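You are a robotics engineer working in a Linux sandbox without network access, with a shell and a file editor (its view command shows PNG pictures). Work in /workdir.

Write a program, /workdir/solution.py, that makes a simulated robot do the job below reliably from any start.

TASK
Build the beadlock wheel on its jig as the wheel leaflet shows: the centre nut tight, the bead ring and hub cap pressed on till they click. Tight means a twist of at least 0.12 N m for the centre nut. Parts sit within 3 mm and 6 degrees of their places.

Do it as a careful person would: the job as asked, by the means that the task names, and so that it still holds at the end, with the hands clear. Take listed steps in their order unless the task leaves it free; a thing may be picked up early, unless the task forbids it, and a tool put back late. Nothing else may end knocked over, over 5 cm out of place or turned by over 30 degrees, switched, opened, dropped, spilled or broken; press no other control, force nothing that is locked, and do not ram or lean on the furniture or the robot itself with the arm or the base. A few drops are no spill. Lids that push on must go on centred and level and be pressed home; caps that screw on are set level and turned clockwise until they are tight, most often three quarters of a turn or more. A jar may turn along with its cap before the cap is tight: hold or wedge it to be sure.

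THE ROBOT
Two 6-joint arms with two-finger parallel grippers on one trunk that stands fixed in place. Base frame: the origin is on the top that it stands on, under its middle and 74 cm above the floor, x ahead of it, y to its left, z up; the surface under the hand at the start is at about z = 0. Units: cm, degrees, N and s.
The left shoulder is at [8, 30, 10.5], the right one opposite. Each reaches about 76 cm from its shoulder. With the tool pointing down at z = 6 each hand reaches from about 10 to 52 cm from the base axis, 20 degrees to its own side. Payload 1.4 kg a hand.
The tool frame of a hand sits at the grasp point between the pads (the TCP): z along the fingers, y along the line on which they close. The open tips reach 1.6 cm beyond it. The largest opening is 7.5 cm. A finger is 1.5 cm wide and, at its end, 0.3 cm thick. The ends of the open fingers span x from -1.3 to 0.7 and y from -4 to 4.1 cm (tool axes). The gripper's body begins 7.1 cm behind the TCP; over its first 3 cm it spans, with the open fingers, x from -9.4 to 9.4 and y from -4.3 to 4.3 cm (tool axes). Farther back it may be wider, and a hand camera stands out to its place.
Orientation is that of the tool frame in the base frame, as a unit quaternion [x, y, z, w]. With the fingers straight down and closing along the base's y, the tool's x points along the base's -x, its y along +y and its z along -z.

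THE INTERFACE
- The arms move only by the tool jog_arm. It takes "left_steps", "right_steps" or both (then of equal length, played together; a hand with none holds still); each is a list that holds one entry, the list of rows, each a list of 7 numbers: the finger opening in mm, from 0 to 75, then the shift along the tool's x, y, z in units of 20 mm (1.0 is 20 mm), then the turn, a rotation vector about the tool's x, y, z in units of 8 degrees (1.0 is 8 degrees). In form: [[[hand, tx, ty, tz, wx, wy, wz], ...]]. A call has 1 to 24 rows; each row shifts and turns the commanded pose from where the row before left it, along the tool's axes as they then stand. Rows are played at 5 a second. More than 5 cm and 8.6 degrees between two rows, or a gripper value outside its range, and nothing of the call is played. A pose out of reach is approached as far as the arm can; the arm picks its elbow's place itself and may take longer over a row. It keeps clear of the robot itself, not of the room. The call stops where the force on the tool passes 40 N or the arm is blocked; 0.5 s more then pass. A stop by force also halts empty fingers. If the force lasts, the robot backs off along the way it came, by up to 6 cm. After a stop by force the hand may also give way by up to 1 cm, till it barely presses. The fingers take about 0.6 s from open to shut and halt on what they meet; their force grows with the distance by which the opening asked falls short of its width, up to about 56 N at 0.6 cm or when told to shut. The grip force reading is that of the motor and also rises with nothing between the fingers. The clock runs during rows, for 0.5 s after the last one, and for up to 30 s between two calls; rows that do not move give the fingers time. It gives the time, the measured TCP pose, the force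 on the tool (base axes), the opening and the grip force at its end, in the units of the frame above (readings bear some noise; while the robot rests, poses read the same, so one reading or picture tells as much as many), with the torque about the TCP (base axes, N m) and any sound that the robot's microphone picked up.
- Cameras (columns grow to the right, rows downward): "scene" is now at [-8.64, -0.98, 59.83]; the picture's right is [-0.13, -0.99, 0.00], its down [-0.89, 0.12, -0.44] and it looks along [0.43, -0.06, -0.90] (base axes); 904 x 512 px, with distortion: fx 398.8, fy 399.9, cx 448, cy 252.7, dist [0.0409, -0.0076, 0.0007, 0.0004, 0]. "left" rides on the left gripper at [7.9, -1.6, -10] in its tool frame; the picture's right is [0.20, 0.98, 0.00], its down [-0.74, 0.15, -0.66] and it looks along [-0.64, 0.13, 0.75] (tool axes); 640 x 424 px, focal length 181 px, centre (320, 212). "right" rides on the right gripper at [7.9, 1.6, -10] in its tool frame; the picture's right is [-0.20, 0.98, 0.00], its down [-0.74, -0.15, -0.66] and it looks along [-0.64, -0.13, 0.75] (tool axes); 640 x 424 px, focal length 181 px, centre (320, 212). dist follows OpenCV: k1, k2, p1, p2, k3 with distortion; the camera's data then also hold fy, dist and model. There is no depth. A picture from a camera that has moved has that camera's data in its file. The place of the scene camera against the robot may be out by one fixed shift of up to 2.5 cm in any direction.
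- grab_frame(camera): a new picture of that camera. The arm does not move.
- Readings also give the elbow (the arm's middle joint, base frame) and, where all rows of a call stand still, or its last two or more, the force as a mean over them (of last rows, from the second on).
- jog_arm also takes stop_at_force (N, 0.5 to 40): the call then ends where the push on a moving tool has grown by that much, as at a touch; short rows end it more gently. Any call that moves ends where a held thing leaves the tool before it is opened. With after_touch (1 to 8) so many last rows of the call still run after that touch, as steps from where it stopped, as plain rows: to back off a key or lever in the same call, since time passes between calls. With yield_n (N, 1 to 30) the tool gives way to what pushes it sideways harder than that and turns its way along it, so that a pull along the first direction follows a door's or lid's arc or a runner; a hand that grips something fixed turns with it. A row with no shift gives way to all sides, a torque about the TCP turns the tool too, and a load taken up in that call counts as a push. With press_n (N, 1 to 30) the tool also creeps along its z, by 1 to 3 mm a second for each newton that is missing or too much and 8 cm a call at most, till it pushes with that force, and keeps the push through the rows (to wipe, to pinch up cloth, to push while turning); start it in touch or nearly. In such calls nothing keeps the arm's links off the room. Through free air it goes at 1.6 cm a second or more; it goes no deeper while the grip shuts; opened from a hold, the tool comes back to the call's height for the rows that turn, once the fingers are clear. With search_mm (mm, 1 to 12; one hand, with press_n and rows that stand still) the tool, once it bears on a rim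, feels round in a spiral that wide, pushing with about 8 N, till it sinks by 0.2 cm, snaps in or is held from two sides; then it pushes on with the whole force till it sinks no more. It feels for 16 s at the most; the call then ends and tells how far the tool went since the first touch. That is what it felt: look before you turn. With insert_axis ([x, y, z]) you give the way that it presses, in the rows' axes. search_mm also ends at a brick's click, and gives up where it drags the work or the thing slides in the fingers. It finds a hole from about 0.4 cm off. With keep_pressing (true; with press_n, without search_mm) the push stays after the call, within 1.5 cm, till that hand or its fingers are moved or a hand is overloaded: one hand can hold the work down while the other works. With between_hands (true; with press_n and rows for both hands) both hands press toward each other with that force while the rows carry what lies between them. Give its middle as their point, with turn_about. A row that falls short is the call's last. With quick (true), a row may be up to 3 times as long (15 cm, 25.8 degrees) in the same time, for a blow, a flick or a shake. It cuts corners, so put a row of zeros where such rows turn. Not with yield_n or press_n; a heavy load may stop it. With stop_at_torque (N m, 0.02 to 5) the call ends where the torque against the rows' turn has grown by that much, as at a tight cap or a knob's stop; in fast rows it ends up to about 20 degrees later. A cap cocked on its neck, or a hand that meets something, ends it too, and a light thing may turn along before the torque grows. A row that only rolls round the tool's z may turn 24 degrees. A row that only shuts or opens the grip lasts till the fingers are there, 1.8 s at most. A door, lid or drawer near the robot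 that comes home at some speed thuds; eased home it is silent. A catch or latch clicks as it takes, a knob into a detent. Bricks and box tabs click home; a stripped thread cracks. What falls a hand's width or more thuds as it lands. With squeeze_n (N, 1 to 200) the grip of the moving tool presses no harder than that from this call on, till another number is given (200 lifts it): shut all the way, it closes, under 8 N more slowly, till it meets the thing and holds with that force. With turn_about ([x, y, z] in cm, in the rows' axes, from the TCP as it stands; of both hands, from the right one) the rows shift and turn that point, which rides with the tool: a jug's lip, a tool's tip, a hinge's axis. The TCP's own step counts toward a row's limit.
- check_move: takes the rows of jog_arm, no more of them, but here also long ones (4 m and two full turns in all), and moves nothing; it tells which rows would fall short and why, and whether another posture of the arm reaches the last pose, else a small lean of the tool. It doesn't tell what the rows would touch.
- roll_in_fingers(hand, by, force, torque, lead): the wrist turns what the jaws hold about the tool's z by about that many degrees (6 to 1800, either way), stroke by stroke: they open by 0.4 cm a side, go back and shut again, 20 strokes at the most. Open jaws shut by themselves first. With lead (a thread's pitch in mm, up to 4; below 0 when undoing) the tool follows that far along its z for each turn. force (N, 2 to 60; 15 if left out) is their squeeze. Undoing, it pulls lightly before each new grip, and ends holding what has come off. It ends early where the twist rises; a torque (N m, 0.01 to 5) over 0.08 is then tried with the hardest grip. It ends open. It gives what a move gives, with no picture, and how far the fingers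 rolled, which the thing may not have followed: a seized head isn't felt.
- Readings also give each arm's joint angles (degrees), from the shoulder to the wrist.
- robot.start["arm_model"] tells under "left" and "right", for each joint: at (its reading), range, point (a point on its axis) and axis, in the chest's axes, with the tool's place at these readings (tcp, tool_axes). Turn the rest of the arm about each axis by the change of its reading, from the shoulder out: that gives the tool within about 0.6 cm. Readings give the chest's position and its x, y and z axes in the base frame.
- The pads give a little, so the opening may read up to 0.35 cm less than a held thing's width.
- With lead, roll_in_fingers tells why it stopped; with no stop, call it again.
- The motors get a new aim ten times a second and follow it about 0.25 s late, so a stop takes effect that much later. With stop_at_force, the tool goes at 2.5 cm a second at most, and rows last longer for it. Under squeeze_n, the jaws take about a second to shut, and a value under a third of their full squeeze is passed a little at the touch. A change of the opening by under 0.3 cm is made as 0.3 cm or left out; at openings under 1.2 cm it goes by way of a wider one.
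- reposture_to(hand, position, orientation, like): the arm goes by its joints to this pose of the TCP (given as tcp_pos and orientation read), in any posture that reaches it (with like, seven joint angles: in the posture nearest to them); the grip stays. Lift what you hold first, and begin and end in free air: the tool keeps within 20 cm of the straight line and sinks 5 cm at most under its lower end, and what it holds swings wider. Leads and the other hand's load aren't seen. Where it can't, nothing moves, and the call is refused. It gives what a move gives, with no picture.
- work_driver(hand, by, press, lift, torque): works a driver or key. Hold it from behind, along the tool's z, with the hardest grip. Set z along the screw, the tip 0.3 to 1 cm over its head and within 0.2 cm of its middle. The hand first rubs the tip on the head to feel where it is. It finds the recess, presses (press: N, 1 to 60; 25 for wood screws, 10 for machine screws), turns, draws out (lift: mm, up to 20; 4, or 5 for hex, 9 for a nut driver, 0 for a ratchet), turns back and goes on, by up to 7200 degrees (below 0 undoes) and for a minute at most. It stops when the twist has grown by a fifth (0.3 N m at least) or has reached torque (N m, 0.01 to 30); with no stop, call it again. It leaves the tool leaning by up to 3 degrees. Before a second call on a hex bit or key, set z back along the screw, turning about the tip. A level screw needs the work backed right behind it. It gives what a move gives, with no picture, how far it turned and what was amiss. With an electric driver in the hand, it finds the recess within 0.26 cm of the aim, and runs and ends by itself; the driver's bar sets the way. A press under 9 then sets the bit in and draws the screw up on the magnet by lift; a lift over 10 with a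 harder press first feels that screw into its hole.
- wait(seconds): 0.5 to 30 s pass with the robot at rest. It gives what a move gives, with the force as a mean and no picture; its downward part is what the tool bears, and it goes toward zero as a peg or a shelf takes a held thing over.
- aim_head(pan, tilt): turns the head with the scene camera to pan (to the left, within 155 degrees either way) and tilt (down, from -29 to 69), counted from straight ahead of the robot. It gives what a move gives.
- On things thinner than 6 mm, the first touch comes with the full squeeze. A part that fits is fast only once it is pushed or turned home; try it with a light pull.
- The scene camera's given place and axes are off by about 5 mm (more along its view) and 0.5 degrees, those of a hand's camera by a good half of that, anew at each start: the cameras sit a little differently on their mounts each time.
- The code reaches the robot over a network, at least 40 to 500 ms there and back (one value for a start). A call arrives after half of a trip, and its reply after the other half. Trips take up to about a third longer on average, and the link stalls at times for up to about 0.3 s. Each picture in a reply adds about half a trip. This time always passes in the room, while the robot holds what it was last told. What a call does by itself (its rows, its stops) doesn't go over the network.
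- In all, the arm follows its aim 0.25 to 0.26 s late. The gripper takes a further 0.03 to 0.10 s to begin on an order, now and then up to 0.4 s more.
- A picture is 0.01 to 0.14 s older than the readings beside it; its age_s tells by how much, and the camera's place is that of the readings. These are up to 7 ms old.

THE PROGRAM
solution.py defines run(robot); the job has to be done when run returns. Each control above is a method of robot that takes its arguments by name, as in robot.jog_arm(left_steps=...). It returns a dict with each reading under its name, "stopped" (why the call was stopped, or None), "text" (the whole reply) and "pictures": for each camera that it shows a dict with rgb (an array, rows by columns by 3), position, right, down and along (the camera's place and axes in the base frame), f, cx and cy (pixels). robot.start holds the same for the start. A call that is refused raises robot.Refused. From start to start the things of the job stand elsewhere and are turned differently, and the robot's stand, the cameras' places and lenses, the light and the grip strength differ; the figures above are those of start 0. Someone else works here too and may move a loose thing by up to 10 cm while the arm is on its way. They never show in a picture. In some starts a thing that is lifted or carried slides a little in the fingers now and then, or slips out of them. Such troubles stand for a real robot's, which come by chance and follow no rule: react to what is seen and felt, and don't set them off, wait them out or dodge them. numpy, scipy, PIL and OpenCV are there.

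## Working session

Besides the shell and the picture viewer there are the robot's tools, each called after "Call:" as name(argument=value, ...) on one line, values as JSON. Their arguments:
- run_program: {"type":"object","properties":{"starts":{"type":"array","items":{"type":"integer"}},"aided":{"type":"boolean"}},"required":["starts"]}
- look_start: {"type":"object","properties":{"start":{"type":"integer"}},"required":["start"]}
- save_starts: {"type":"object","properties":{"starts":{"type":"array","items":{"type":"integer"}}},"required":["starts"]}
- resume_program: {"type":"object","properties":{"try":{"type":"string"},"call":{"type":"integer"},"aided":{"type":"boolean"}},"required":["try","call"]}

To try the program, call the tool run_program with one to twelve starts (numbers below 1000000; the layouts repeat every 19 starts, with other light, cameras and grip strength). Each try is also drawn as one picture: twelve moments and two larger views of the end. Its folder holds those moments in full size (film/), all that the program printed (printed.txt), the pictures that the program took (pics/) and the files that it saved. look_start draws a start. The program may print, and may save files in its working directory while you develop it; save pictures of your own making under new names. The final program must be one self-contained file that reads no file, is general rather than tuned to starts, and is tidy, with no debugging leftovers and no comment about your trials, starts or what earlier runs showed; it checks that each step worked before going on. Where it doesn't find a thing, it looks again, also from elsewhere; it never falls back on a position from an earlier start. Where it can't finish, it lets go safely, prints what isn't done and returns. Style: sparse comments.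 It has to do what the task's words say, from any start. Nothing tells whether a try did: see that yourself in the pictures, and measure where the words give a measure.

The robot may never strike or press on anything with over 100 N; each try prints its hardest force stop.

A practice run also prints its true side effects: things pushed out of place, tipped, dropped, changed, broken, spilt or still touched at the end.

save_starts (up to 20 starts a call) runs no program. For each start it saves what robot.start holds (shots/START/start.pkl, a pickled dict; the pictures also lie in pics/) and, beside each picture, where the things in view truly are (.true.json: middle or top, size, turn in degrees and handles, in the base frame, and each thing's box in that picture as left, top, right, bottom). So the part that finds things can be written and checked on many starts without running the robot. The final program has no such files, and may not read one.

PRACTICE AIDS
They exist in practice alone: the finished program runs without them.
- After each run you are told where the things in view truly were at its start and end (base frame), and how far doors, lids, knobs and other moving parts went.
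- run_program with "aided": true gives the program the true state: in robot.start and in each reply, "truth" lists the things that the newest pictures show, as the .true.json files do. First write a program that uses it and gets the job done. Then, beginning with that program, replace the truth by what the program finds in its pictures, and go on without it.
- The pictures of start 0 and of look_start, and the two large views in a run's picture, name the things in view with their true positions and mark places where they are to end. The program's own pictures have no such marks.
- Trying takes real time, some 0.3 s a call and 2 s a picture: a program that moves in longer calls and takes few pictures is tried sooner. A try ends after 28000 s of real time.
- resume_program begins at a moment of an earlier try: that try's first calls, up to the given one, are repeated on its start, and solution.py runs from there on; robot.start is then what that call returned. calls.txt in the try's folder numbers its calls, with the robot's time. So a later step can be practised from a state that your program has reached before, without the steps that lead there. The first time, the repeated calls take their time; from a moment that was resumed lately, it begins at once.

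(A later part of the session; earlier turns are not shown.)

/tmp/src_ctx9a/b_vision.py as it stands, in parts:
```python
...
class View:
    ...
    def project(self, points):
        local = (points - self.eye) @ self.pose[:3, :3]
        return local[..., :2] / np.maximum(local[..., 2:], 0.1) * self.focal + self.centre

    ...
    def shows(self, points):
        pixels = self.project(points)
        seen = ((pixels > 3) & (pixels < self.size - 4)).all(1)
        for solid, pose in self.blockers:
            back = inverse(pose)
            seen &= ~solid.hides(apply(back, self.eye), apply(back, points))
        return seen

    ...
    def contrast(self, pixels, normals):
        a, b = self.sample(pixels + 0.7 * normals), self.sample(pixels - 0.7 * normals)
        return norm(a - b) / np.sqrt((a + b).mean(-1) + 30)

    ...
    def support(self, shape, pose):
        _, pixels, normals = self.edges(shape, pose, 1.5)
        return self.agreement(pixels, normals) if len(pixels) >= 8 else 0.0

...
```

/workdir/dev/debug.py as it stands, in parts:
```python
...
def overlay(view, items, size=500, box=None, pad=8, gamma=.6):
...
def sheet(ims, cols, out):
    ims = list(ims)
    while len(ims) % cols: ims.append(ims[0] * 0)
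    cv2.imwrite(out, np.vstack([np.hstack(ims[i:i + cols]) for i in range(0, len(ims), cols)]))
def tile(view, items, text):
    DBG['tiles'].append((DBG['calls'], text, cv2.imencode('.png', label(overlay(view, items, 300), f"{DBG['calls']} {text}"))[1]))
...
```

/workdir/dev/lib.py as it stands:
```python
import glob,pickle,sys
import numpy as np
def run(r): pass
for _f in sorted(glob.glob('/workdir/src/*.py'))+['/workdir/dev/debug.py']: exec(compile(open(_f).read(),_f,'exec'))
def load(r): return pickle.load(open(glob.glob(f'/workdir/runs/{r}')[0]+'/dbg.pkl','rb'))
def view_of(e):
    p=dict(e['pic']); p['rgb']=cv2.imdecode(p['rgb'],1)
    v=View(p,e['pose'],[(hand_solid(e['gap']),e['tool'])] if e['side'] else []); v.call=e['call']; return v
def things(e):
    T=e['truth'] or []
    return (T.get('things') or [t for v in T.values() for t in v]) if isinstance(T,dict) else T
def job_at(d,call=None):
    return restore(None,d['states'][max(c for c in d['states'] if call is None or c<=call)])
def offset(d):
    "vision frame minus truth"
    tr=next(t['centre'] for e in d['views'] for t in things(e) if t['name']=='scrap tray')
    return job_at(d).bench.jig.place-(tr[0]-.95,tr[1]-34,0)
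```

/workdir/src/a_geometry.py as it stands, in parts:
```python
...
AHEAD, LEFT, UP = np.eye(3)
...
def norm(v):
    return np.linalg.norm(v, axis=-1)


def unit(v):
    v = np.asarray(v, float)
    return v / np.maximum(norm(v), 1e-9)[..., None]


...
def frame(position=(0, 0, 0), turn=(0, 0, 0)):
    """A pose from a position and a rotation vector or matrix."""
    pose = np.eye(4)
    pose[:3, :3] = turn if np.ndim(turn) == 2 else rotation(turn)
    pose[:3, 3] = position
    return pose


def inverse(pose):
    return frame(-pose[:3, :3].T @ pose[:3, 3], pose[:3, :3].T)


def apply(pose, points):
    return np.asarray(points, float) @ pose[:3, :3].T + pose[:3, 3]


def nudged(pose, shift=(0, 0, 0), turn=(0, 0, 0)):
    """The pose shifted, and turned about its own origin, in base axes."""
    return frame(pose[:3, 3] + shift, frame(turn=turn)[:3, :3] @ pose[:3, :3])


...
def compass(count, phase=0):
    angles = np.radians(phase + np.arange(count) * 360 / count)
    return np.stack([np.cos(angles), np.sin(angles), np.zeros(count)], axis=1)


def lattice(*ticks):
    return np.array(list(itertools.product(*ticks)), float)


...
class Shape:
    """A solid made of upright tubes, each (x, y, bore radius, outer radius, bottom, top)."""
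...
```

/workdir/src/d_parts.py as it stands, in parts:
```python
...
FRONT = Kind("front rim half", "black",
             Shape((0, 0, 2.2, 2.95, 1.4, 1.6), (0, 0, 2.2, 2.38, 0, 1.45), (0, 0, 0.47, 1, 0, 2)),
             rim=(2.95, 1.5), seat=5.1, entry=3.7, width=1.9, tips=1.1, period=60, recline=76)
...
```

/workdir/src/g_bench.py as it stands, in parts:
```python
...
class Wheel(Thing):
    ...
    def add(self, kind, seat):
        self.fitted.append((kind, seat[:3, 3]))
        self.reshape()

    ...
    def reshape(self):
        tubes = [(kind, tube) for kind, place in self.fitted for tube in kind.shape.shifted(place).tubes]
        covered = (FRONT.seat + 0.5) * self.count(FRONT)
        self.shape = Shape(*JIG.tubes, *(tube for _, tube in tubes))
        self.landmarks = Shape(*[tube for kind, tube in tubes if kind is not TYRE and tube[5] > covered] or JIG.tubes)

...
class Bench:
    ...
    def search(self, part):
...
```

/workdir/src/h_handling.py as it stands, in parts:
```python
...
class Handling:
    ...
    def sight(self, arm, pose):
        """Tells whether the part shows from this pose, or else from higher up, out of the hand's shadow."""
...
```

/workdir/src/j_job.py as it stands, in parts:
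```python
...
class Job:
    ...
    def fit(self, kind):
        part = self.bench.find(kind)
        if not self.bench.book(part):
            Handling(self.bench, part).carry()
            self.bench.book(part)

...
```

```bash
cd /workdir/dev && grep -E '\] cal' ../runs/048_start{63,64,75,58}/notes.txt | cut -c9-220; grep -E 'wheel \[|plan' ../runs/048_start63/notes.txt | grep -vE 'check' | cut -c1-110 | sed -E 's/ +/ /g' | awk '/plan/{p=$0; next} {if(p)print p; p=""; print}' | head -60; cat ../src/f_calibration.py ../src/b_vision.py
```

```text
048_start63/notes.txt:[23] cal left [-0.07 -0.1  -0.8   1.25  1.45  0.59] [-0.48  0.09 -0.   -0.05  0.5   0.31] 1.33 9 [23.9 -0.9 -0. ]
048_start63/notes.txt:[45] cal right [ 1.26 -0.   -1.14 -2.2  -1.07 -1.75] [ 0.12  0.45 -0.06  0.03  0.53  1.44] 1.34 17 [24.51 -0.55 -0.  ]
048_start64/notes.txt:[23] cal left [ 0.33  0.05 -1.18 -4.06  0.2  -0.29] [ 2.22 -0.38 -0.12 -0.34  0.5  -0.4 ] 0.97 10 [30.83  3.68 -0.  ]
048_start64/notes.txt:[45] cal right [-0.86  0.05 -0.6  -3.26 -0.47  0.63] [ 2.06 -0.26 -0.41  0.17  0.9  -0.53] 1.27 19 [30.68  3.8  -0.  ]
048_start75/notes.txt:[23] cal left [-0.03  0.09 -1.6  -2.51 -2.09 -1.73] [ 0.87 -0.72 -0.03 -0.2   0.36 -0.68] 1.07 10 [30.36  3.43 -0.  ]
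048_start75/notes.txt:[45] cal right [-1.37  0.21 -0.85 -0.19  0.04  0.3 ] [ 0.55 -0.73 -0.18  0.17  0.74 -1.13] 1.06 20 [30.04  3.42 -0.  ]
048_start58/notes.txt:[25] cal right [ 0.13  0.34 -1.34 -0.84  1.12 -0.16] [ 0.13 -0.67 -0.11  0.09  0.75 -0.1 ] 1.49 8 [ 29.8  -36.32  -0.  ]
[49] plan rear rim half left True 0.71 pitch 0.00 [ 37. -9. 137. 51. 88. 48.]
[58] wheel [0.13 0.45 0.19] 1.44 0.69
[73] plan brass weight right True 0.67 pitch 0.00 [43. 36. 79. 67. 91. 42.]
[82] wheel [ 0.53 0.35 -0.1 ] 1.66 0.43
[96] plan brass weight right True 0.82 pitch 0.00 [ 53. -7. 135. 56. 91. 51.]
[107] wheel [0.23 0.2 0.06] 0.49 0.42
[127] plan brass weight left True 0.95 pitch 0.00 [71. 43. 66. 69. 88. -1.]
[137] wheel [-0.5 0.07 0.05] 0.67 0.37
[348] plan brass weight right True 6.34 pitch 24.00 [ 66. 8. 129. 68. 80. 25.]
[358] wheel [ 0.12 0.61 -0.08] -0.11 0.30
[370] plan inner ring left True 0.36 pitch 0.00 [ 9. 23. 99. 56. 88. -1.]
[379] wheel [-1.42 0.53 -0.01] -1.03 0.31
[393] plan tyre left True 0.33 pitch 0.00 [22. 24. 94. 61. 88. 6.]
[404] wheel [-0.63 -0.16 -0.07] -1.03 0.30
[421] plan front rim half right True 0.79 pitch 8.00 [ 39. 50. 55. 70. 89. -13.]
[430] wheel [-0.24 0.26 -0.04] -1.03 0.09
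[438] wheel [0.19 0.66 0.08] -1.03 0.10
[446] wheel [-0.09 0.1 -0.05] -1.03 0.04
[465] plan front rim half right True 1.50 pitch 8.00 [ 71. -12. 137. 53. 97. 56.]
[473] wheel [-0.67 0.27 0.04] -1.03 0.18
[477] wheel [-0.4 0.61 -0.03] -1.03 0.20
[490] plan bead ring right True 0.38 pitch 0.00 [26. 25. 99. 59. 91. 2.]
[498] wheel [-0.68 -0.25 0.07] -1.03 0.12
[511] wheel [-0.69 -0.27 0.58] -1.03 0.42
[528] plan centre nut right True 1.50 pitch 0.00 [68. 45. 67. 71. 91. 15.]
[538] wheel [-0.17 0.15 0.39] -1.03 0.52
[549] wheel [-0.3 -0.46 0.75] -1.03 0.48
[680] plan hub cap right True 4.60 pitch 16.00 [ 79. 34. 89. 74. 97. -21.]
[690] wheel [-0.7 -0.43 0.83] -1.03 0.63
[705] wheel [-0.43 -0.2 0.61] -1.03 0.53


# ---------------------------------------------------------------- finding the jig, and calibrating on it

def find_disc(view):
    """Where the jig's green disc stands, or None."""
    red, green, blue = np.moveaxis(view.image, 2, 0)
    mask = (green > 1.15 * red) & (green > 1.3 * blue) & (green > 25)
    _, _, stats, centres = cv2.connectedComponentsWithStats(mask.astype(np.uint8))
    for area, centre in sorted(zip(stats[1:, cv2.CC_STAT_AREA], centres[1:].tolist()), reverse=True)[:3]:
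        place = view.on_level(centre, 1.7)
        if area > 60 and 7 < area * view.pixel_size(place) ** 2 < 45:
            return place * (1, 1, 0)
    return None


def find_screws(view, jig, reach=1.0):
    """The pixels of the jig's screws that show, by their numbers."""
    half = int(reach / 0.05)
    ticks = np.arange(-half - 11, half + 12) * 0.05
    patch = lattice(ticks, ticks, [0]).reshape(len(ticks), len(ticks), 3)
    template = cv2.GaussianBlur((norm(patch) > 0.37).astype(np.float32)[half:-half, half:-half], (0, 0), 1)
    found = {}
    for number, screw in enumerate(apply(jig, SCREWS)):
        match = cv2.matchTemplate(view.sample(view.project(screw + patch)).mean(2), template, cv2.TM_CCOEFF_NORMED)
        i, j = np.unravel_index(match.argmax(), match.shape)
        if match[i, j] > 0.8 and 0 < min(i, j) and max(i, j) < 2 * half:
            peak = [(a - c) / (2 * (a - 2 * b + c)) for a, b, c in (match[i - 1:i + 2, j], match[i, j - 1:j + 2])]
            spot = screw + 0.05 * np.array([i - half + peak[0], j - half + peak[1], 0])
            if view.shows(spot + compass(8) * 0.45).all():
                found[number] = view.project(spot)
    return found


def find_jig(view):
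    place = find_disc(view)
    if place is None:
        return None
    poses = [view.search(JIG, frame(place, yaw * UP), grid(0.8, 0.1)) for yaw in range(-90, 90, 3)]
    pose, score = max(poses, key=lambda found: found[1])
    return pose if score > 0.2 else None


def calibrate_mount(arm, pictures):
    """Sets the camera's place on the hand by the outline of the open fingers."""
    backdrop = np.sort([picture["rgb"] for picture in pictures], axis=0)[len(pictures) // 2:].mean(0)
    view = View(dict(pictures[0], rgb=backdrop), arm.mount, [(Hulls(lattice((-9, 3), (-9, 9), (-9, -4))), frame())])
    pieces = finger_pieces(arm.gap)
    tries = [view.search(Hulls(*pieces[:2]), frame(depth * unit(view.eye)), grid(1.2, 0.06))
             for depth in np.arange(-0.75, 0.8, 0.3)]
    pose, _ = max(tries, key=lambda found: found[1])
    pose, score = fit([view], Hulls(*pieces), pose, [0.3, 0.3, 0.3, 0.1, 0.1, 0.1], frame())
    note('mount', arm.side, *difference(pose, frame()), score)  #dbg
    tile(view, [(Hulls(*pieces), pose)], 'mount')  #dbg
    if score > 0.3:
        arm.mount = inverse(pose) @ arm.mount


class Calibration:
    """Fits the arms' errors and the jig's pose to the pixels of its screws."""

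    def __init__(self, arms, jig):
        self.arms, self.jig, self.guess = arms, jig, jig.pose
        self.prior = np.concatenate([np.zeros(6)] + [Arm.USUAL_ERRORS] * len(arms))
        self.spread = np.concatenate([[1.5, 1.5, 0.2, 1, 1, 3]] + [Arm.ERROR_SPREAD] * len(arms))
        self.values = self.prior.copy()
        self.sightings = []

    def jig_pose(self, values):
        return nudged(self.guess, values[:3], values[3:6])

    def add(self, arm, snapshot):
        view = arm.view(*snapshot)
        place = find_disc(view)
        screws = {} if place is None else find_screws(view, frame(place, self.jig.pose[:3, :3]))
        if len(screws) >= 2:
            self.sightings.append((arm, snapshot[1], view, screws))
            self.fit()
        return len(screws) >= 2

    def linearise(self, arm, joints, view, screws):
        def pixels(values):
            view.pose = arm.kinematics.pose(arm.bent(joints, values[6:])) @ arm.camera_on_tool(values[6:])
            return view.project(apply(self.jig_pose(values), SCREWS[list(screws)])).ravel()

        size = len(arm.errors)
        columns = np.r_[:6, 6 + size * self.arms.index(arm) + np.arange(size)]
        values = self.values[columns]
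        expected = pixels(values)
        slopes = np.array([pixels(values + step) - expected for step in np.eye(len(values)) * 1e-3]).T / 1e-3
        noise = 0.12 ** 2 * np.eye(len(expected)) + 0.06 ** 2 * slopes[:, 6:12] @ slopes[:, 6:12].T
        whiten = np.linalg.inv(np.linalg.cholesky(noise))
        return columns, whiten @ slopes, whiten @ (np.ravel(list(screws.values())) - expected)

    def fit(self):
        for tolerance in (1e3, 10, 3):
            stiffness, pull = np.diag(self.spread ** -2.0), (self.prior - self.values) / self.spread ** 2
            rms = []  #dbg
            for sighting in self.sightings:
                columns, slopes, misses = self.linearise(*sighting)
                weight = 1 / (1 + (misses ** 2).mean() / tolerance ** 2)
                rms.append(np.sqrt((misses ** 2).mean()))  #dbg
                stiffness[np.ix_(columns, columns)] += weight * slopes.T @ slopes
                pull[columns] += weight * slopes.T @ misses
            self.values += np.linalg.solve(stiffness, pull)
        self.rms, self.stiffness = np.array(rms), stiffness  #dbg
        seen = self.jig_pose(self.values)
        self.jig.pose = frame(seen[:3, 3] * (1, 1, 0), heading(seen[:, 0]) * UP)
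        for arm, errors in zip(self.arms, self.values[6:].reshape(len(self.arms), -1)):
            arm.errors, arm.stance = errors.copy(), self.jig.pose @ inverse(seen)

# ---------------------------------------------------------------- pictures

class View:
    """A picture, the pose of its camera (right, down, along) and the solids that block its sight."""

    def __init__(self, picture, pose, blockers=()):
        rgb = np.ascontiguousarray(picture["rgb"])
        self.focal = np.array([picture["f"], picture.get("fy", picture["f"])])
        self.centre = np.array([picture["cx"], picture["cy"]]) - 0.5
        if picture.get("dist") is not None:
            lens = np.array([[self.focal[0], 0, self.centre[0]], [0, self.focal[1], self.centre[1]], [0, 0, 1]])
            rgb = cv2.undistort(rgb, lens, np.array(picture["dist"], float))
        self.image = cv2.GaussianBlur(rgb.astype(np.float32), (0, 0), 0.6)
        self.size = np.array(rgb.shape[1::-1])
        self.pose, self.blockers = pose, list(blockers)
        self.colours = self.colour_masks()

    @staticmethod
    def reported_pose(picture):
        axes = np.array([picture["right"], picture["down"], picture["along"]], float).T
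        return frame(picture["position"], Rotation.from_matrix(axes).as_matrix())

    @property
    def eye(self):
        return self.pose[:3, 3]

    def behind(self, things):
        """The same view, with these things blocking its sight as well."""
        view = copy.copy(self)
        view.blockers = self.blockers + [(thing.shape, thing.pose) for thing in things]
        return view

    def discounting(self, parts):
        """The same view, with these parts marked in their colours' masks as telling nothing."""
        view = copy.copy(self)
        view.colours = copy.deepcopy(self.colours)
        for part in parts:
            mask = view.colours[part.kind.colour]
            spots = np.argwhere(mask > 0)
            mask[tuple(spots[part.hides(self.eye, self.on_level(spots[:, ::-1], 0), -0.25)].T)] = -1
        return view

    def colour_masks(self):
        """Masks of the parts' colours, judged against the grey of the table."""
        spots = self.image[::4, ::4].reshape(-1, 3)
        greyish = spots[(spots.min(1) > 0.7 * spots.max(1)) & (spots[:, 1] >= np.median(spots[:, 1]))]
        balanced = (self.image + 3) / (np.median(greyish, axis=0) if len(greyish) else 150)
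        red, green, blue = np.moveaxis(balanced, 2, 0)
        masks = {"red": (green < 0.55 * red) & (blue > 0.6 * green),
                 "brass": (blue < 0.68 * green) & (green < 1.05 * red) & (green > 0.45 * red),
                 "blue": red < 0.72 * blue,
                 "black": (balanced.max(2) < 0.45) & (balanced.min(2) > 0.55 * balanced.max(2)),
                 "grey": (green > 0.3) & (balanced.min(2) > 0.55 * balanced.max(2))}
        return {name: mask.astype(np.float32) for name, mask in masks.items()}

    def project(self, points):
        local = (points - self.eye) @ self.pose[:3, :3]
        return local[..., :2] / np.maximum(local[..., 2:], 0.1) * self.focal + self.centre

    def on_level(self, pixels, z):
        flat = (np.asarray(pixels, float) - self.centre) / self.focal
        rays = np.concatenate([flat, np.ones_like(flat[..., :1])], axis=-1) @ self.pose[:3, :3].T
        return self.eye + rays * (z - self.eye[2]) / np.minimum(rays[..., 2:], -1e-3)

    def pixel_size(self, point):
        return max((point - self.eye) @ self.pose[:3, 2], 2.0) / self.focal[0]

    def sample(self, pixels, image=None):
        image = self.image if image is None else image
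        flat = pixels.reshape(-1, 2).astype(np.float32)
        rows = np.resize(flat, (len(flat) // 512 + 1, 512, 2))
        values = cv2.remap(image, rows, None, cv2.INTER_LINEAR, borderMode=cv2.BORDER_REPLICATE)
        return values.reshape(-1, *image.shape[2:])[:len(flat)].reshape(pixels.shape[:-1] + image.shape[2:])

    def shows(self, points):
        pixels = self.project(points)
        seen = ((pixels > 3) & (pixels < self.size - 4)).all(1)
        for solid, pose in self.blockers:
            back = inverse(pose)
            seen &= ~solid.hides(apply(back, self.eye), apply(back, points))
        return seen

    def edges(self, shape, pose, gap=2.0):
        """The shape's visible edge points in its own frame, with their pixels and normals in the picture."""
        local, tangents = shape.outline(apply(inverse(pose), self.eye), gap * self.pixel_size(pose[:3, 3]))
        seen = self.shows(apply(pose, local))
        local, tangents = local[seen], tangents[seen]
        pixels = self.project(apply(pose, local))
        along = unit(self.project(apply(pose, local + 0.01 * tangents)) - pixels)
        return local, pixels, along[:, ::-1] * (1, -1)

    def contrast(self, pixels, normals):
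        a, b = self.sample(pixels + 0.7 * normals), self.sample(pixels - 0.7 * normals)
        return norm(a - b) / np.sqrt((a + b).mean(-1) + 30)

    def agreement(self, pixels, normals):
        """From 0 to 1: how well the picture bears out these edges."""
        across, along = self.contrast(pixels, normals), self.contrast(pixels, normals[..., ::-1] * (1, -1))
        return ((across - along) / (across + along + 0.5)).mean(-1)

    def support(self, shape, pose):
        _, pixels, normals = self.edges(shape, pose, 1.5)
        return self.agreement(pixels, normals) if len(pixels) >= 8 else 0.0

    def search(self, shape, pose, offsets, toll=0.0):
        """The best of the pose's shifted copies, and its agreement less a toll on the shift."""
        local, _, normals = self.edges(shape, pose)
        if len(local) < 8:
            return pose, 0.0
        skip = len(local) // 130 + 1
        scores = self.agreement(self.project(apply(pose, local[::skip]) + offsets[:, None]), normals[::skip])
        scores = scores - toll * norm(offsets)
        return nudged(pose, offsets[scores.argmax()]), scores.max()

    def nearest_edges(self, pixels, normals, reach):
        """How far along each normal the picture has an edge, and how sure that edge is."""
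        steps = np.arange(-reach, reach + 0.01, 0.25)
        contrast = self.contrast(pixels[:, None] + normals[:, None] * steps[:, None], normals[:, None])
        contrast = cv2.GaussianBlur(contrast, (7, 1), 1.5, borderType=cv2.BORDER_REPLICATE)
        peaks = (contrast[:, 1:-1] >= contrast[:, :-2]) & (contrast[:, 1:-1] > contrast[:, 2:])
        best = (contrast[:, 1:-1] * peaks * np.exp(-1.5 * (steps[1:-1] / reach) ** 2)).argmax(1)
        rows = np.arange(len(pixels))
        before, peak, after = (contrast[rows, best + k] for k in range(3))
        fraction = np.clip((before - after) / np.minimum(before - 2 * peak + after, -1e-6) / 2, -1, 1)
        return steps[best + 1] + 0.25 * fraction, peaks[rows, best] * peak ** 2 / (peak ** 2 + 1)

    def misfit(self, shape, pose, reach):
        """The normal equations of the shift and turn that bring the shape's edges onto the picture's."""
        local, pixels, normals = self.edges(shape, pose, 1.5)
        if len(local) < 8:
            return np.zeros((6, 6)), np.zeros(6)
        misses, weights = self.nearest_edges(pixels, normals, reach)
        weights = weights / (1 + (misses / (0.4 * reach)) ** 2) / 0.6 ** 2
        moved = [self.project(apply(nudged(pose, step[:3], step[3:]), local)) for step in np.eye(6) * 0.01]
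        slopes = ((np.array(moved) - pixels) * normals).sum(-1) / 0.01
        return slopes * weights @ slopes.T, slopes @ (weights * misses)


def fit(views, shape, pose, spread, prior=None, widest=2.5):
    """The pose fitted to the edges, and its support. The spread's columns are the likely shifts and turns."""
    prior = pose if prior is None else prior
    spread = np.diag(spread) if np.ndim(spread) == 1 else spread
    amounts = np.linalg.lstsq(spread, np.concatenate(difference(pose, prior)), rcond=1e-6)[0]
    for reach in (reach for reach in (12, 9, 7, 5, 3.5, 2.5, 2.0, 1.5, 1.5, 1.25, 1.25) if reach <= widest):
        stiffness, pull = map(sum, zip(*(view.misfit(shape, pose, reach) for view in views)))
        amounts += np.linalg.solve(spread.T @ stiffness @ spread + np.eye(len(amounts)), spread.T @ pull - amounts)
        pose = nudged(prior, *(spread @ amounts).reshape(2, 3))
    return pose, np.mean([view.support(shape, pose) for view in views])
```

```bash
cd /workdir/dev && cat > t.py <<'E'
from lib import *
d=load('048_start63')
job=job_at(d,430); w=job.bench.wheel
ims=[]
for e in d['views']:
    if e['call'] in (427,430,438):
        v=view_of(e); g=e['got']
        print(e['call'],'tool x',e['tool'][:3,0],'eye',v.eye, 'grip',(inverse(e['tool'])@g)[:3,3])
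        free,s=fit([v],FRONT.shape,g,[.4,.4,.4,0,0,0],widest=9)
        print('  free',free[:3,3]-g[:3,3],s, v.support(FRONT.shape,g))
        t=next(t for t in things(e) if t['name'].startswith('front'))
        tp=frame(np.array(t['centre'])+(.31,.55,-1))
        if e['call']==427: tp=frame(np.array(t['centre'])+(.2,1.23,-1))
        print('  truth',tp[:3,3]-g[:3,3], v.support(FRONT.shape,tp))
        c=v.project(g[:3,3]+UP)
        ims+=[overlay(v,[(FRONT.shape,g)],500,box=(*c,60),gamma=.45),overlay(v,[(FRONT.shape,tp)],500,box=(*c,60),gamma=.45),overlay(v,[(Shape((0,0,0,.01,0,.01)),tp)],500,box=(*c,60),gamma=.45)]
sheet(ims[:6],3,'/workdir/v/a.png')
E
python3 t.py
```

```text
427 tool x [-0.57 -0.81 -0.14] eye [35.22 -6.7  11.73] grip [0.22 0.06 2.78]
  free [-0.38 -0.48  0.67] 0.20021372 0.14270866
  truth [-0.32 -0.16  0.  ] 0.14755575
430 tool x [-0.51 -0.85 -0.13] eye [18.56 -7.47 21.23] grip [0.21 0.12 2.77]
  free [-0.25 -0.39  0.44] 0.17891854 0.13502286
  truth [-0.13 -0.51 -0.04] 0.14808415
438 tool x [-0.51 -0.85 -0.13] eye [18.54 -7.64 20.44] grip [0.23 0.16 2.78]
  free [-0.17 -0.32  0.35] 0.16892616 0.15687612
  truth [-0.09 -0.53 -0.03] 0.10413573
```

View /workdir/v/a.png

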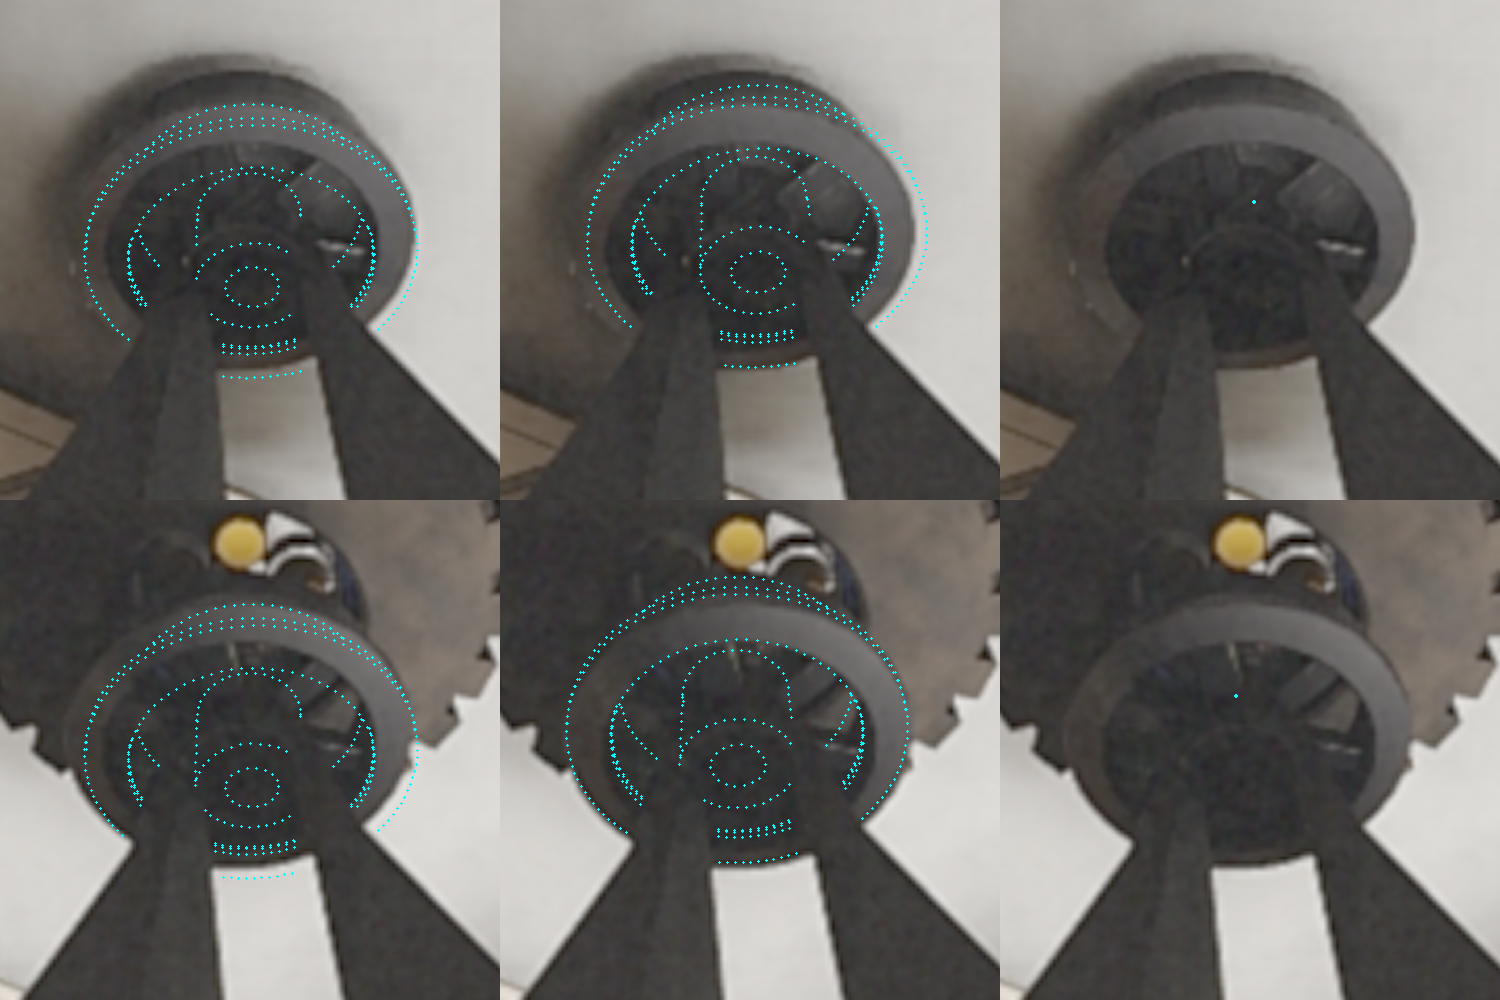

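```bash
cd /workdir/dev && cat held.py; sed -n 90,202p ../src/a_geometry.py
```

```text
"re-run measure_grip offline on recorded held views"
from slides import *
from types import SimpleNamespace as NS
S={}; D={}
for r,e,k,c,mid,t in held_cases(sys.argv[1]):
    if len(sys.argv)>2 and sys.argv[2] not in k.name: continue
    T=e['tool']; ex=T@e['grip']; L=lambda p:apply(inverse(T),p)*10
    h=Handling.__new__(Handling); h.kind=k; h.part=Part(k,ex); h.wheel=Thing(Shape(*e['wheel'][0]),e['wheel'][1])
    b=job_at(D.setdefault(r,None) or D.__setitem__(r,load(r)) or D[r],e['call']).bench; b.room.things=[x for x in b.room.things if getattr(x,'kind',0) is not k]; h.bench=b
    arm=NS(pose=T,grip=e['grip'].copy(),gap=e['gap']); DBG['views'].append({}); DBG['calls']=e['call']
    try: h.measure_grip(arm,view_of(e),e['lifted']); al=''
    except Failure as f: al=str(f)
    g=DBG['views'][-1]
    if 'got' not in g: continue
    seen=L(apply(g['got'],UP*mid))-L(apply(ex,UP*mid)); true=L(c)-L(apply(ex,UP*mid))
    S.setdefault((k.name,e['lifted']),[]).append([*true,*seen,g['score']*100])
    if al or g['score']<.1: print(r,e['call'],k.name[:6],'true',true.round(1),'seen',seen.round(1),round(g['score'],2),al[-20:])
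for k,v in sorted(S.items()): print(k[0][:6],k[1]*1,len(v),np.median(v,0).round(1),np.abs(np.array(v)[:,3:6]).max(0).round(1),np.min(v,0)[-1].round())
pickle.dump(DBG['tiles'],open('/tmp/tiles.pkl','wb'))

def eased(start, poses):
    """The same way, with its last stride slowed down."""
    shift, turn = difference(([start] + poses)[-2], poses[-1])
    return poses[:-1] + [nudged(poses[-1], shift * left, turn * left) for left in (0.45, 0.15, 0)]


def tilt_of(pose):
    return np.degrees(np.arccos(np.clip(pose[2, 2], -1, 1)))


def compass(count, phase=0):
    angles = np.radians(phase + np.arange(count) * 360 / count)
    return np.stack([np.cos(angles), np.sin(angles), np.zeros(count)], axis=1)


def lattice(*ticks):
    return np.array(list(itertools.product(*ticks)), float)


def grid(reach, step):
    """Level offsets that fill a disc."""
    ticks = np.arange(-int(reach / step), int(reach / step) + 1) * step
    offsets = lattice(ticks, ticks, [0])
    return offsets[norm(offsets) <= reach + 1e-6]


class Shape:
    """A solid made of upright tubes, each (x, y, bore radius, outer radius, bottom, top)."""

    def __init__(self, *tubes):
        self.tubes = np.array(tubes, float)
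        self.radius = (norm(self.tubes[:, :2]) + self.tubes[:, 3]).max()
        self.height = self.tubes[:, 5].max()
        self.skin = np.vstack([compass(int(8 + 8 * radius)) * radius + (x, y, z)
                               for x, y, bore, outer, *ends in self.tubes
                               for z in ends for radius in np.arange(outer, bore, -0.9)])

    def shifted(self, shift):
        x, y, z = shift
        return Shape(*self.tubes + (x, y, 0, 0, z, z))

    def distance(self, points):
        x, y, bore, outer, bottom, top = self.tubes.T
        radius = np.hypot(points[:, :1] - x, points[:, 1:2] - y)
        beside = np.maximum(radius - outer, np.where(bore > 0, bore - radius, -np.inf))
        above = np.maximum(points[:, 2:] - top, bottom - points[:, 2:])
        return np.where((beside > 0) & (above > 0), np.hypot(beside, above), np.maximum(beside, above)).min()

    def hides(self, eye, points, shrink=0.02):
        hidden = np.zeros(len(points), bool)
        rays = points - eye
        rise = np.where(np.abs(rays[:, 2]) < 1e-9, 1e-9, rays[:, 2])
        for x, y, bore, outer, bottom, top in self.tubes:
            ends = (np.array([[bottom + shrink], [top - shrink]]) - eye[2]) / rise
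            first, last = np.clip(ends.min(0), 0, 1), np.clip(ends.max(0), 0, 1)
            start, flat = eye[:2] - (x, y), rays[:, :2]
            closest = np.clip(-(flat @ start) / np.maximum((flat ** 2).sum(1), 1e-9), first, last)
            near, enter, leave = (norm(start + flat * t[:, None]) for t in (closest, first, last))
            hidden |= (last > first) & (near < outer - shrink) & (np.maximum(enter, leave) > bore + shrink)
        return hidden

    def outline(self, eye, spacing):
        """Points and tangents of the edges that can be seen from the eye."""
        points, tangents = [], []
        for x, y, bore, outer, bottom, top in self.tubes:
            for radius, z in itertools.product((outer, bore) if bore else (outer,), (bottom, top)):
                spokes = compass(max(12, int(6.3 * radius / spacing)))
                points.append(spokes * radius + (x, y, z))
                tangents.append(np.cross(UP, spokes))
            toward = eye[:2] - (x, y)
            if norm(toward) > 1.5 * outer:
                heights = np.arange(bottom + spacing, top - spacing / 2, 1.5 * spacing)
                for side in (-1, 1):
                    spoke = compass(1, heading(toward) + side * np.degrees(np.arccos(outer / norm(toward))))
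                    points.append(spoke * outer + (x, y, 0) + heights[:, None] * UP)
                    tangents.append(np.tile(UP, (len(heights), 1)))
        points, tangents = np.vstack(points), np.vstack(tangents)
        seen = ~self.hides(eye, points)
        return points[seen], tangents[seen]


class Hulls:
    """A solid made of convex pieces, each given by its corners."""

    def __init__(self, *pieces):
        self.pieces = [ConvexHull(corners) for corners in pieces]

    def hides(self, eye, points, grow=0.08):
        hidden = np.zeros(len(points), bool)
        for piece in self.pieces:
            height = piece.equations @ np.append(eye, 1) - grow
            slope = (points - eye) @ piece.equations[:, :3].T
            crossing = -height / np.where(slope == 0, 1e-9, slope)
            first = np.where(slope < 0, crossing, 0).max(1)
            hidden |= first < np.minimum(np.where(slope >= 0, crossing, 1).min(1), 1)
        return hidden

    def outline(self, eye, spacing):
        """Points and tangents of the silhouette."""
        points, tangents = [], []
        for piece in self.pieces:
            facing = piece.equations @ np.append(eye, 1) > 0
            for face, corner in np.argwhere(facing[:, None] & ~facing[piece.neighbors]):
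                a, b = piece.points[np.delete(piece.simplices[face], corner)]
                count = int(norm(b - a) / spacing) + 1
                edge = a + (b - a) * (np.arange(count)[:, None] + 0.5) / count
                beside = 0.02 * unit(np.cross(b - a, a - eye))
                beyond = [self.hides(eye, eye + 3 * (edge + side * beside - eye), 0) for side in (-1, 1)]
                points.append(edge[beyond[0] != beyond[1]])
                tangents.append(np.tile(unit(b - a), (len(points[-1]), 1)))
        return np.vstack(points), np.vstack(tangents)
```

```bash
cd /workdir/dev && cat > t.py <<'E'
from lib import *
import os
cases=[]
for r in sorted(glob.glob('/workdir/runs/03[6-9]*')+glob.glob('/workdir/runs/04[0258]*')):
    if not os.path.exists(r+'/dbg.pkl'): continue
    r=os.path.basename(r); d=load(r); V=d['views']
    out=[]
    for i,e in enumerate(V):
        if e.get('held')==4 and not e['lifted']: pick=(V[i-1],e)
        if e.get('held')==4 and e['lifted']:
            T={t['name'][:4]:t for t in things(e)}
            if 'fron' not in T or 'rear' not in T: continue
            true=np.array(T['fron']['centre'])-T['rear']['centre']
            bel=apply(e['got'],UP)-e['wheel'][1][:3,3]-5.5*UP
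            lev=unit(e['tool'][:3,0]*(1,1,0)); err=(true-bel)*10
            out.append(f"{e['call']}:({err@lev:.1f},{err@e['tool'][:3,1]:.1f},{err[2]:.1f};{e['score']:.2f})")
            cases.append((r,pick,e,err))
    if out: print(r.replace('_start',' '),*out)
pickle.dump(cases,open('/tmp/front.pkl','wb'))
E
python3 t.py
```

```text
036 20 237:(0.3,0.2,-1.3;0.20)
036 25 412:(-0.9,-0.6,-1.1;0.14)
036 30 194:(-0.2,1.2,0.9;0.21)
036 32 273:(-0.3,0.5,-1.8;0.25)
036 35 247:(-0.9,-0.3,-1.3;0.25)
036 37 236:(-1.5,0.6,-1.1;0.20)
037 23 275:(1.5,-0.2,2.1;0.21)
037 24 252:(-0.3,0.5,-0.2;0.18)
037 26 294:(-0.1,-0.6,-1.0;0.28)
037 27 231:(-0.7,-0.4,0.5;0.17)
037 31 221:(-0.1,-0.4,-0.2;0.25)
037 33 227:(-0.5,-0.5,0.2;0.23)
037 34 272:(0.5,-0.7,-0.2;0.17)
037 36 274:(-0.4,0.4,0.2;0.17)
039 38 297:(0.5,-0.2,-0.1;0.24)
039 40 399:(-0.3,0.6,-0.3;0.15)
039 41 348:(-0.4,-0.1,-0.2;0.26)
039 47 403:(0.9,-0.1,-0.7;0.15)
039 53 346:(68.6,2.9,17.0;0.27) 351:(68.4,2.9,17.3;0.28)
042 42 274:(-5.2,-1.9,-4.0;0.24) 281:(-1.1,-0.5,-4.6;0.22) 286:(-0.5,-0.5,-4.4;0.25)
042 43 279:(-0.2,-0.7,0.2;0.31)
042 44 478:(-0.1,0.2,-0.5;0.18)
042 45 216:(-0.8,-0.1,-0.4;0.28)
042 46 252:(1.2,0.3,0.6;0.16)
042 48 281:(1.2,0.2,0.5;0.11)
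045 54 334:(-0.7,-0.3,0.7;0.25)
045 55 223:(-0.3,0.8,0.3;0.18)
045 56 266:(-0.4,-0.2,0.2;0.13)
045 57 304:(0.0,-0.3,-0.3;0.26)
045 59 330:(0.2,-0.4,-0.3;0.19)
045 60 243:(-0.4,-0.9,-0.8;0.23)
048 58 197:(0.5,-0.1,0.1;0.25)
048 61 231:(1.3,-0.2,0.8;0.23)
048 63 430:(5.1,-1.4,-0.4;0.13) 438:(5.1,-2.0,-0.3;0.16) 446:(4.8,-3.2,0.1;0.17) 473:(1.3,-1.4,-0.5;0.17) 477:(0.9,-1.3,-0.6;0.20)
048 64 209:(-4.1,0.3,-3.2;0.22) 219:(-4.6,1.0,-2.7;0.21) 222:(-4.7,0.8,-2.5;0.23)
048 65 229:(-0.3,-1.1,-0.1;0.19)
048 66 219:(-0.8,-0.5,-0.9;0.19)
048 68 200:(-0.5,0.6,0.9;0.17)
048 69 233:(1.8,-0.3,0.4;0.19)
048 75 262:(-0.8,-0.2,-0.2;0.24)
```

```bash
cd /workdir/dev && cat > t.py <<'E'
from lib import *
cases=pickle.load(open('/tmp/front.pkl','rb'))
seen=set(); ims=[]
for r,(t,p),e,err in cases:
    if (r,p['call']) in seen or norm(err)>30: continue
    seen.add((r,p['call']))
    row=[]
    for x,g in ((t,p['got']),(p,p['got']),(e,e['got'])):
        v=view_of(x); lev=unit(x['tool'][:3,0]*(1,1,0)); side=np.cross(UP,lev)
        ds=np.arange(-.8,.81,.1)
        s=np.array([v.search(FRONT.shape,nudged(g,a*lev),lattice([-.03,0,.03],np.arange(-.2,.21,.04))@[lev,side])[1] for a in ds])
        k=s.argmax(); far=np.abs(ds-ds[k])>.25
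        row.append(f"{ds[k]*10:+.0f} {s[k]:.2f}/{s[far].max():.2f}@{ds[far][s[far].argmax()]*10:+.0f}")
    print(r[:3],r[9:],*row,sep=' | ')
E
python3 t.py
```

```text
036 | 20 | -0 0.31/0.16@+3 | +1 0.26/0.16@-2 | +1 0.24/0.19@-7
036 | 25 | -1 0.22/0.19@+8 | +7 0.21/0.19@-1 | +1 0.18/0.17@-2
036 | 30 | -0 0.31/0.22@+3 | +2 0.20/0.17@-8 | -0 0.24/0.17@-8
036 | 32 | -0 0.30/0.15@-8 | -0 0.33/0.14@+3 | -0 0.33/0.17@-7
036 | 35 | +1 0.33/0.23@-2 | -0 0.39/0.21@+3 | -0 0.35/0.18@-8
036 | 37 | -2 0.28/0.26@+1 | +1 0.30/0.23@+4 | -0 0.23/0.15@-3
037 | 23 | +1 0.25/0.21@-8 | -1 0.21/0.14@-4 | +1 0.25/0.18@-8
037 | 24 | -2 0.23/0.19@+1 | +1 0.22/0.17@-2 | -0 0.20/0.12@+3
037 | 26 | -1 0.27/0.24@+4 | +1 0.34/0.23@-2 | -0 0.32/0.25@-3
037 | 27 | -2 0.18/0.17@+1 | -1 0.17/0.12@+3 | +1 0.36/0.19@+4
037 | 31 | -0 0.23/0.20@-3 | -0 0.21/0.20@-3 | -0 0.29/0.23@-3
037 | 33 | -0 0.23/0.16@+3 | -0 0.25/0.16@+3 | -0 0.30/0.21@-7
037 | 34 | -1 0.28/0.20@+2 | -0 0.24/0.20@+5 | +1 0.22/0.16@-2
037 | 36 | -0 0.24/0.19@-3 | +1 0.25/0.22@-2 | -0 0.20/0.15@-8
039 | 38 | +1 0.26/0.25@-2 | +1 0.26/0.25@-2 | -1 0.26/0.23@+2
039 | 40 | -0 0.31/0.18@+8 | +1 0.29/0.23@-2 | +1 0.21/0.13@-8
039 | 41 | -0 0.33/0.20@+5 | -0 0.32/0.17@+4 | +1 0.30/0.19@-2
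039 | 47 | -0 0.28/0.20@+8 | -1 0.22/0.20@+2 | +1 0.24/0.18@-2
042 | 42 | +6 0.33/0.33@+2 | -0 0.28/0.22@-3 | -1 0.28/0.25@-4
042 | 43 | -1 0.33/0.21@-4 | -0 0.30/0.21@+3 | -0 0.35/0.22@-8
042 | 44 | -0 0.26/0.24@-3 | -0 0.25/0.21@+3 | +1 0.20/0.17@-2
042 | 45 | -0 0.29/0.25@-3 | +1 0.35/0.26@-2 | -0 0.30/0.27@-3
042 | 46 | -1 0.19/0.13@+2 | +1 0.15/0.12@-3 | +1 0.36/0.23@+4
042 | 48 | +8 0.23/0.23@+3 | +1 0.25/0.21@+4 | +1 0.16/0.11@-7
045 | 54 | -1 0.33/0.19@-5 | -0 0.31/0.21@+3 | -0 0.33/0.16@-8
045 | 55 | -0 0.22/0.17@-3 | +1 0.25/0.23@-2 | -0 0.23/0.12@+8
045 | 56 | +1 0.25/0.23@-2 | -0 0.23/0.22@+5 | -3 0.17/0.15@+1
045 | 57 | -0 0.32/0.20@+6 | -0 0.30/0.20@+3 | +1 0.34/0.20@-2
045 | 59 | -1 0.28/0.22@+2 | -0 0.26/0.20@+3 | -0 0.19/0.14@+3
045 | 60 | -1 0.27/0.18@+2 | +1 0.25/0.17@-2 | -0 0.24/0.17@-8
048 | 58 | -0 0.24/0.14@+6 | -0 0.22/0.16@+6 | -0 0.29/0.20@-8
048 | 61 | +1 0.19/0.18@-2 | -0 0.20/0.18@+7 | +2 0.27/0.23@-7
048 | 63 | -0 0.25/0.21@+8 | +4 0.25/0.19@+1 | +4 0.22/0.18@-4
048 | 63 | -0 0.23/0.19@+3 | +2 0.21/0.18@+8 | -0 0.23/0.16@+3
048 | 64 | -5 0.29/0.20@+1 | -1 0.35/0.21@-4 | -2 0.26/0.19@-5
048 | 65 | -2 0.25/0.18@+1 | -1 0.13/0.13@-5 | -0 0.33/0.24@+3
048 | 66 | +1 0.29/0.28@-2 | +1 0.27/0.24@+5 | -1 0.24/0.19@-8
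048 | 68 | -0 0.25/0.16@+3 | -0 0.20/0.19@+4 | -1 0.20/0.18@+2
048 | 69 | -1 0.18/0.18@+2 | -1 0.20/0.17@+2 | +1 0.21/0.20@-2
048 | 75 | -1 0.28/0.24@+6 | +1 0.31/0.25@+5 | -0 0.26/0.16@-8
```

```bash
cd /workdir/dev && cat > t.py <<'E'
from lib import *
cases=pickle.load(open('/tmp/front.pkl','rb'))
rs=np.arange(.2,3.4,.03); zs=np.arange(-.4,2.5,.03)
acc=np.zeros((len(zs),len(rs))); n=0
for r,(t,p),e,err in cases:
    if norm(err)>1.3: continue
    for x,g in ((p,p['got']),(e,e['got'])):
        v=view_of(x); sp=compass(60)
        for i,z in enumerate(zs):
            P=apply(g,(sp[None]*rs[:,None,None]+z*UP).reshape(-1,3)); T=np.tile(np.cross(UP,sp),(len(rs),1))@g[:3,:3].T
            px=v.project(P); al=unit(v.project(P+.01*T)-px); nn=al[:,::-1]*(1,-1)
            a,b=v.contrast(px,nn),v.contrast(px,al)
            ok=v.shows(P).reshape(len(rs),-1)
            acc[i]+=(((a-b)/(a+b+.5)).reshape(len(rs),-1)*ok).sum(1)/60
        n+=1
acc/=n; print(n,acc.max())
pk=(acc==cv2.dilate(acc,np.ones((7,7))))&(acc>.06)
for i,j in sorted(np.argwhere(pk).tolist(),key=lambda q:-acc[tuple(q)])[:16]: print(round(rs[j],2),round(zs[i],2),round(acc[i,j],2))
im=cv2.applyColorMap(cv2.resize((np.clip(acc/acc.max(),0,1)**.7*255).astype('u1')[::-1],None,fx=8,fy=8),cv2.COLORMAP_INFERNO)
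for x,y,b,o,lo,hi in FRONT.shape.tubes:
    q=lambda r,z:(int((r-.2)/.03*8+4),int(im.shape[0]-(z+.4)/.03*8-4))
    cv2.rectangle(im,q(b,lo),q(o,hi),(0,255,0),1)
cv2.imwrite('/workdir/v/a.png',im)
E
python3 t.py
```

```text
48 0.43255813357730705
2.96 1.67 0.43
2.39 1.76 0.28
0.47 1.91 0.23
0.56 2.06 0.23
2.72 0.35 0.18
2.81 0.59 0.17
0.98 1.97 0.17
2.45 -0.22 0.16
0.89 1.79 0.16
2.57 2.18 0.15
3.08 0.29 0.12
3.38 2.09 0.08
3.32 1.88 0.08
2.24 0.14 0.08
2.12 0.65 0.06
0.89 1.01 0.06
```

View /workdir/v/a.png

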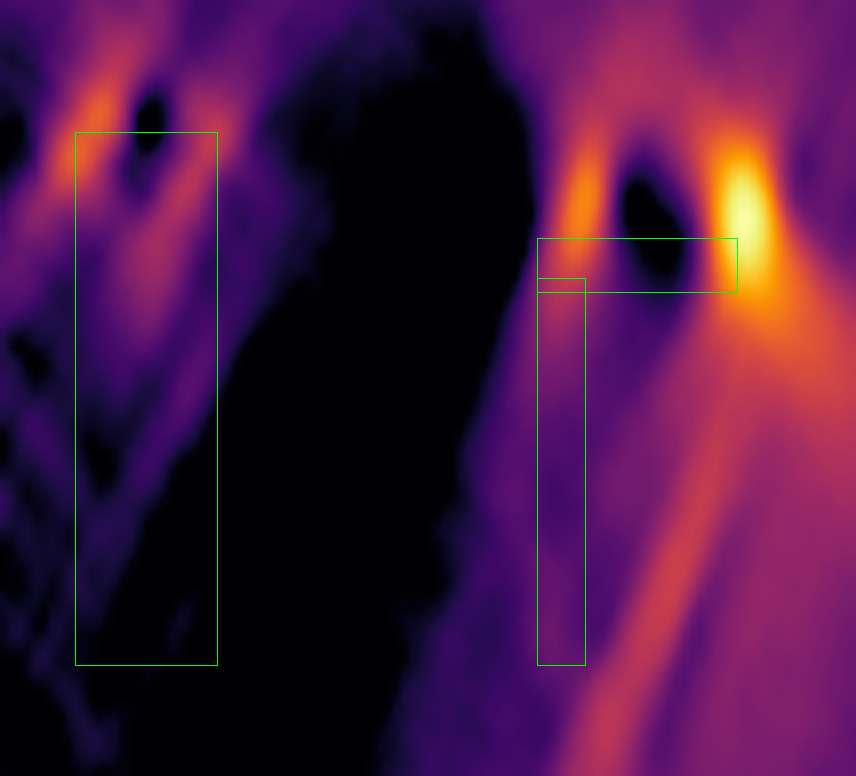

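```bash
cd /workdir/dev && cat > t.py <<'E'
from lib import *
cases=pickle.load(open('/tmp/front.pkl','rb'))
models={'old':FRONT.shape,
 'a':Shape((0,0,2.38,2.97,1.45,1.68),(0,0,2.38,2.58,0,1.5),(0,0,.5,1,0,2)),
 'b':Shape((0,0,2.38,2.97,1.4,1.6),(0,0,2.38,2.55,0,1.45),(0,0,.5,1,0,2)),
 'c':Shape((0,0,2.38,2.97,1.55,1.66),(0,0,2.38,2.58,0,1.6),(0,0,.5,1,0,2)),
 'd':Shape((0,0,2.38,2.96,1.62,1.68),(0,0,2.38,2.58,0,1.66),(0,0,.5,1,0,2)),
 }
V={}
for name,m in models.items():
    E=[];M=[]
    for r,(t,p),e,err in cases:
        if norm(err)>30: continue
        for n,(x,g) in enumerate(((t,p['got']),(p,p['got']),(e,e['got']))):
            v=V.setdefault((r,x['call']),None) or view_of(x); V[r,x['call']]=v
            lev=unit(x['tool'][:3,0]*(1,1,0)); side=np.cross(UP,lev)
            ds=np.arange(-.8,.81,.1)
            F=[v.search(m,nudged(g,a*lev),lattice([-.03,0,.03],np.arange(-.2,.21,.04))@[lev,side]) for a in ds]
            s=np.array([f[1] for f in F]); k=s.argmax(); far=np.abs(ds-ds[k])>.25
            M.append((s[k],s[k]-s[far].max()))
            if n==2 and abs(err[2])<2.2:
                q,_=fit([v],m,F[k][0],[.15,.15,0,0,0,0])
                d=err-(q[:3,3]-g[:3,3])*10; sight=unit(q[:3,3]+UP-v.eye); d=d-sight*d[2]/sight[2]
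                E.append((d@lev,d@side))
    M=np.array(M);E=np.array(E)
    print(name,'score',M[:,0].mean().round(3),M[:,0].min().round(2),'margin',np.percentile(M[:,1],[2,10,50]),'err',E.mean(0),E.std(0),np.abs(E).max(0))
E
python3 t.py
```

```text
old score 0.261 0.13 margin [0.01 0.01 0.06] err [0.16 0.62] [1.12 1.02] [4.   3.31]
a score 0.346 0.2 margin [0.01 0.06 0.14] err [0.22 0.16] [0.7  0.54] [1.63 1.15]
b score 0.342 0.19 margin [0.03 0.06 0.12] err [0.63 0.22] [0.74 0.58] [2.26 1.14]
c score 0.365 0.2 margin [0.04 0.06 0.14] err [0.35 0.14] [0.7  0.53] [1.64 1.16]
d score 0.332 0.18 margin [0.02 0.05 0.12] err [0.36 0.12] [0.69 0.52] [1.93 1.19]
```

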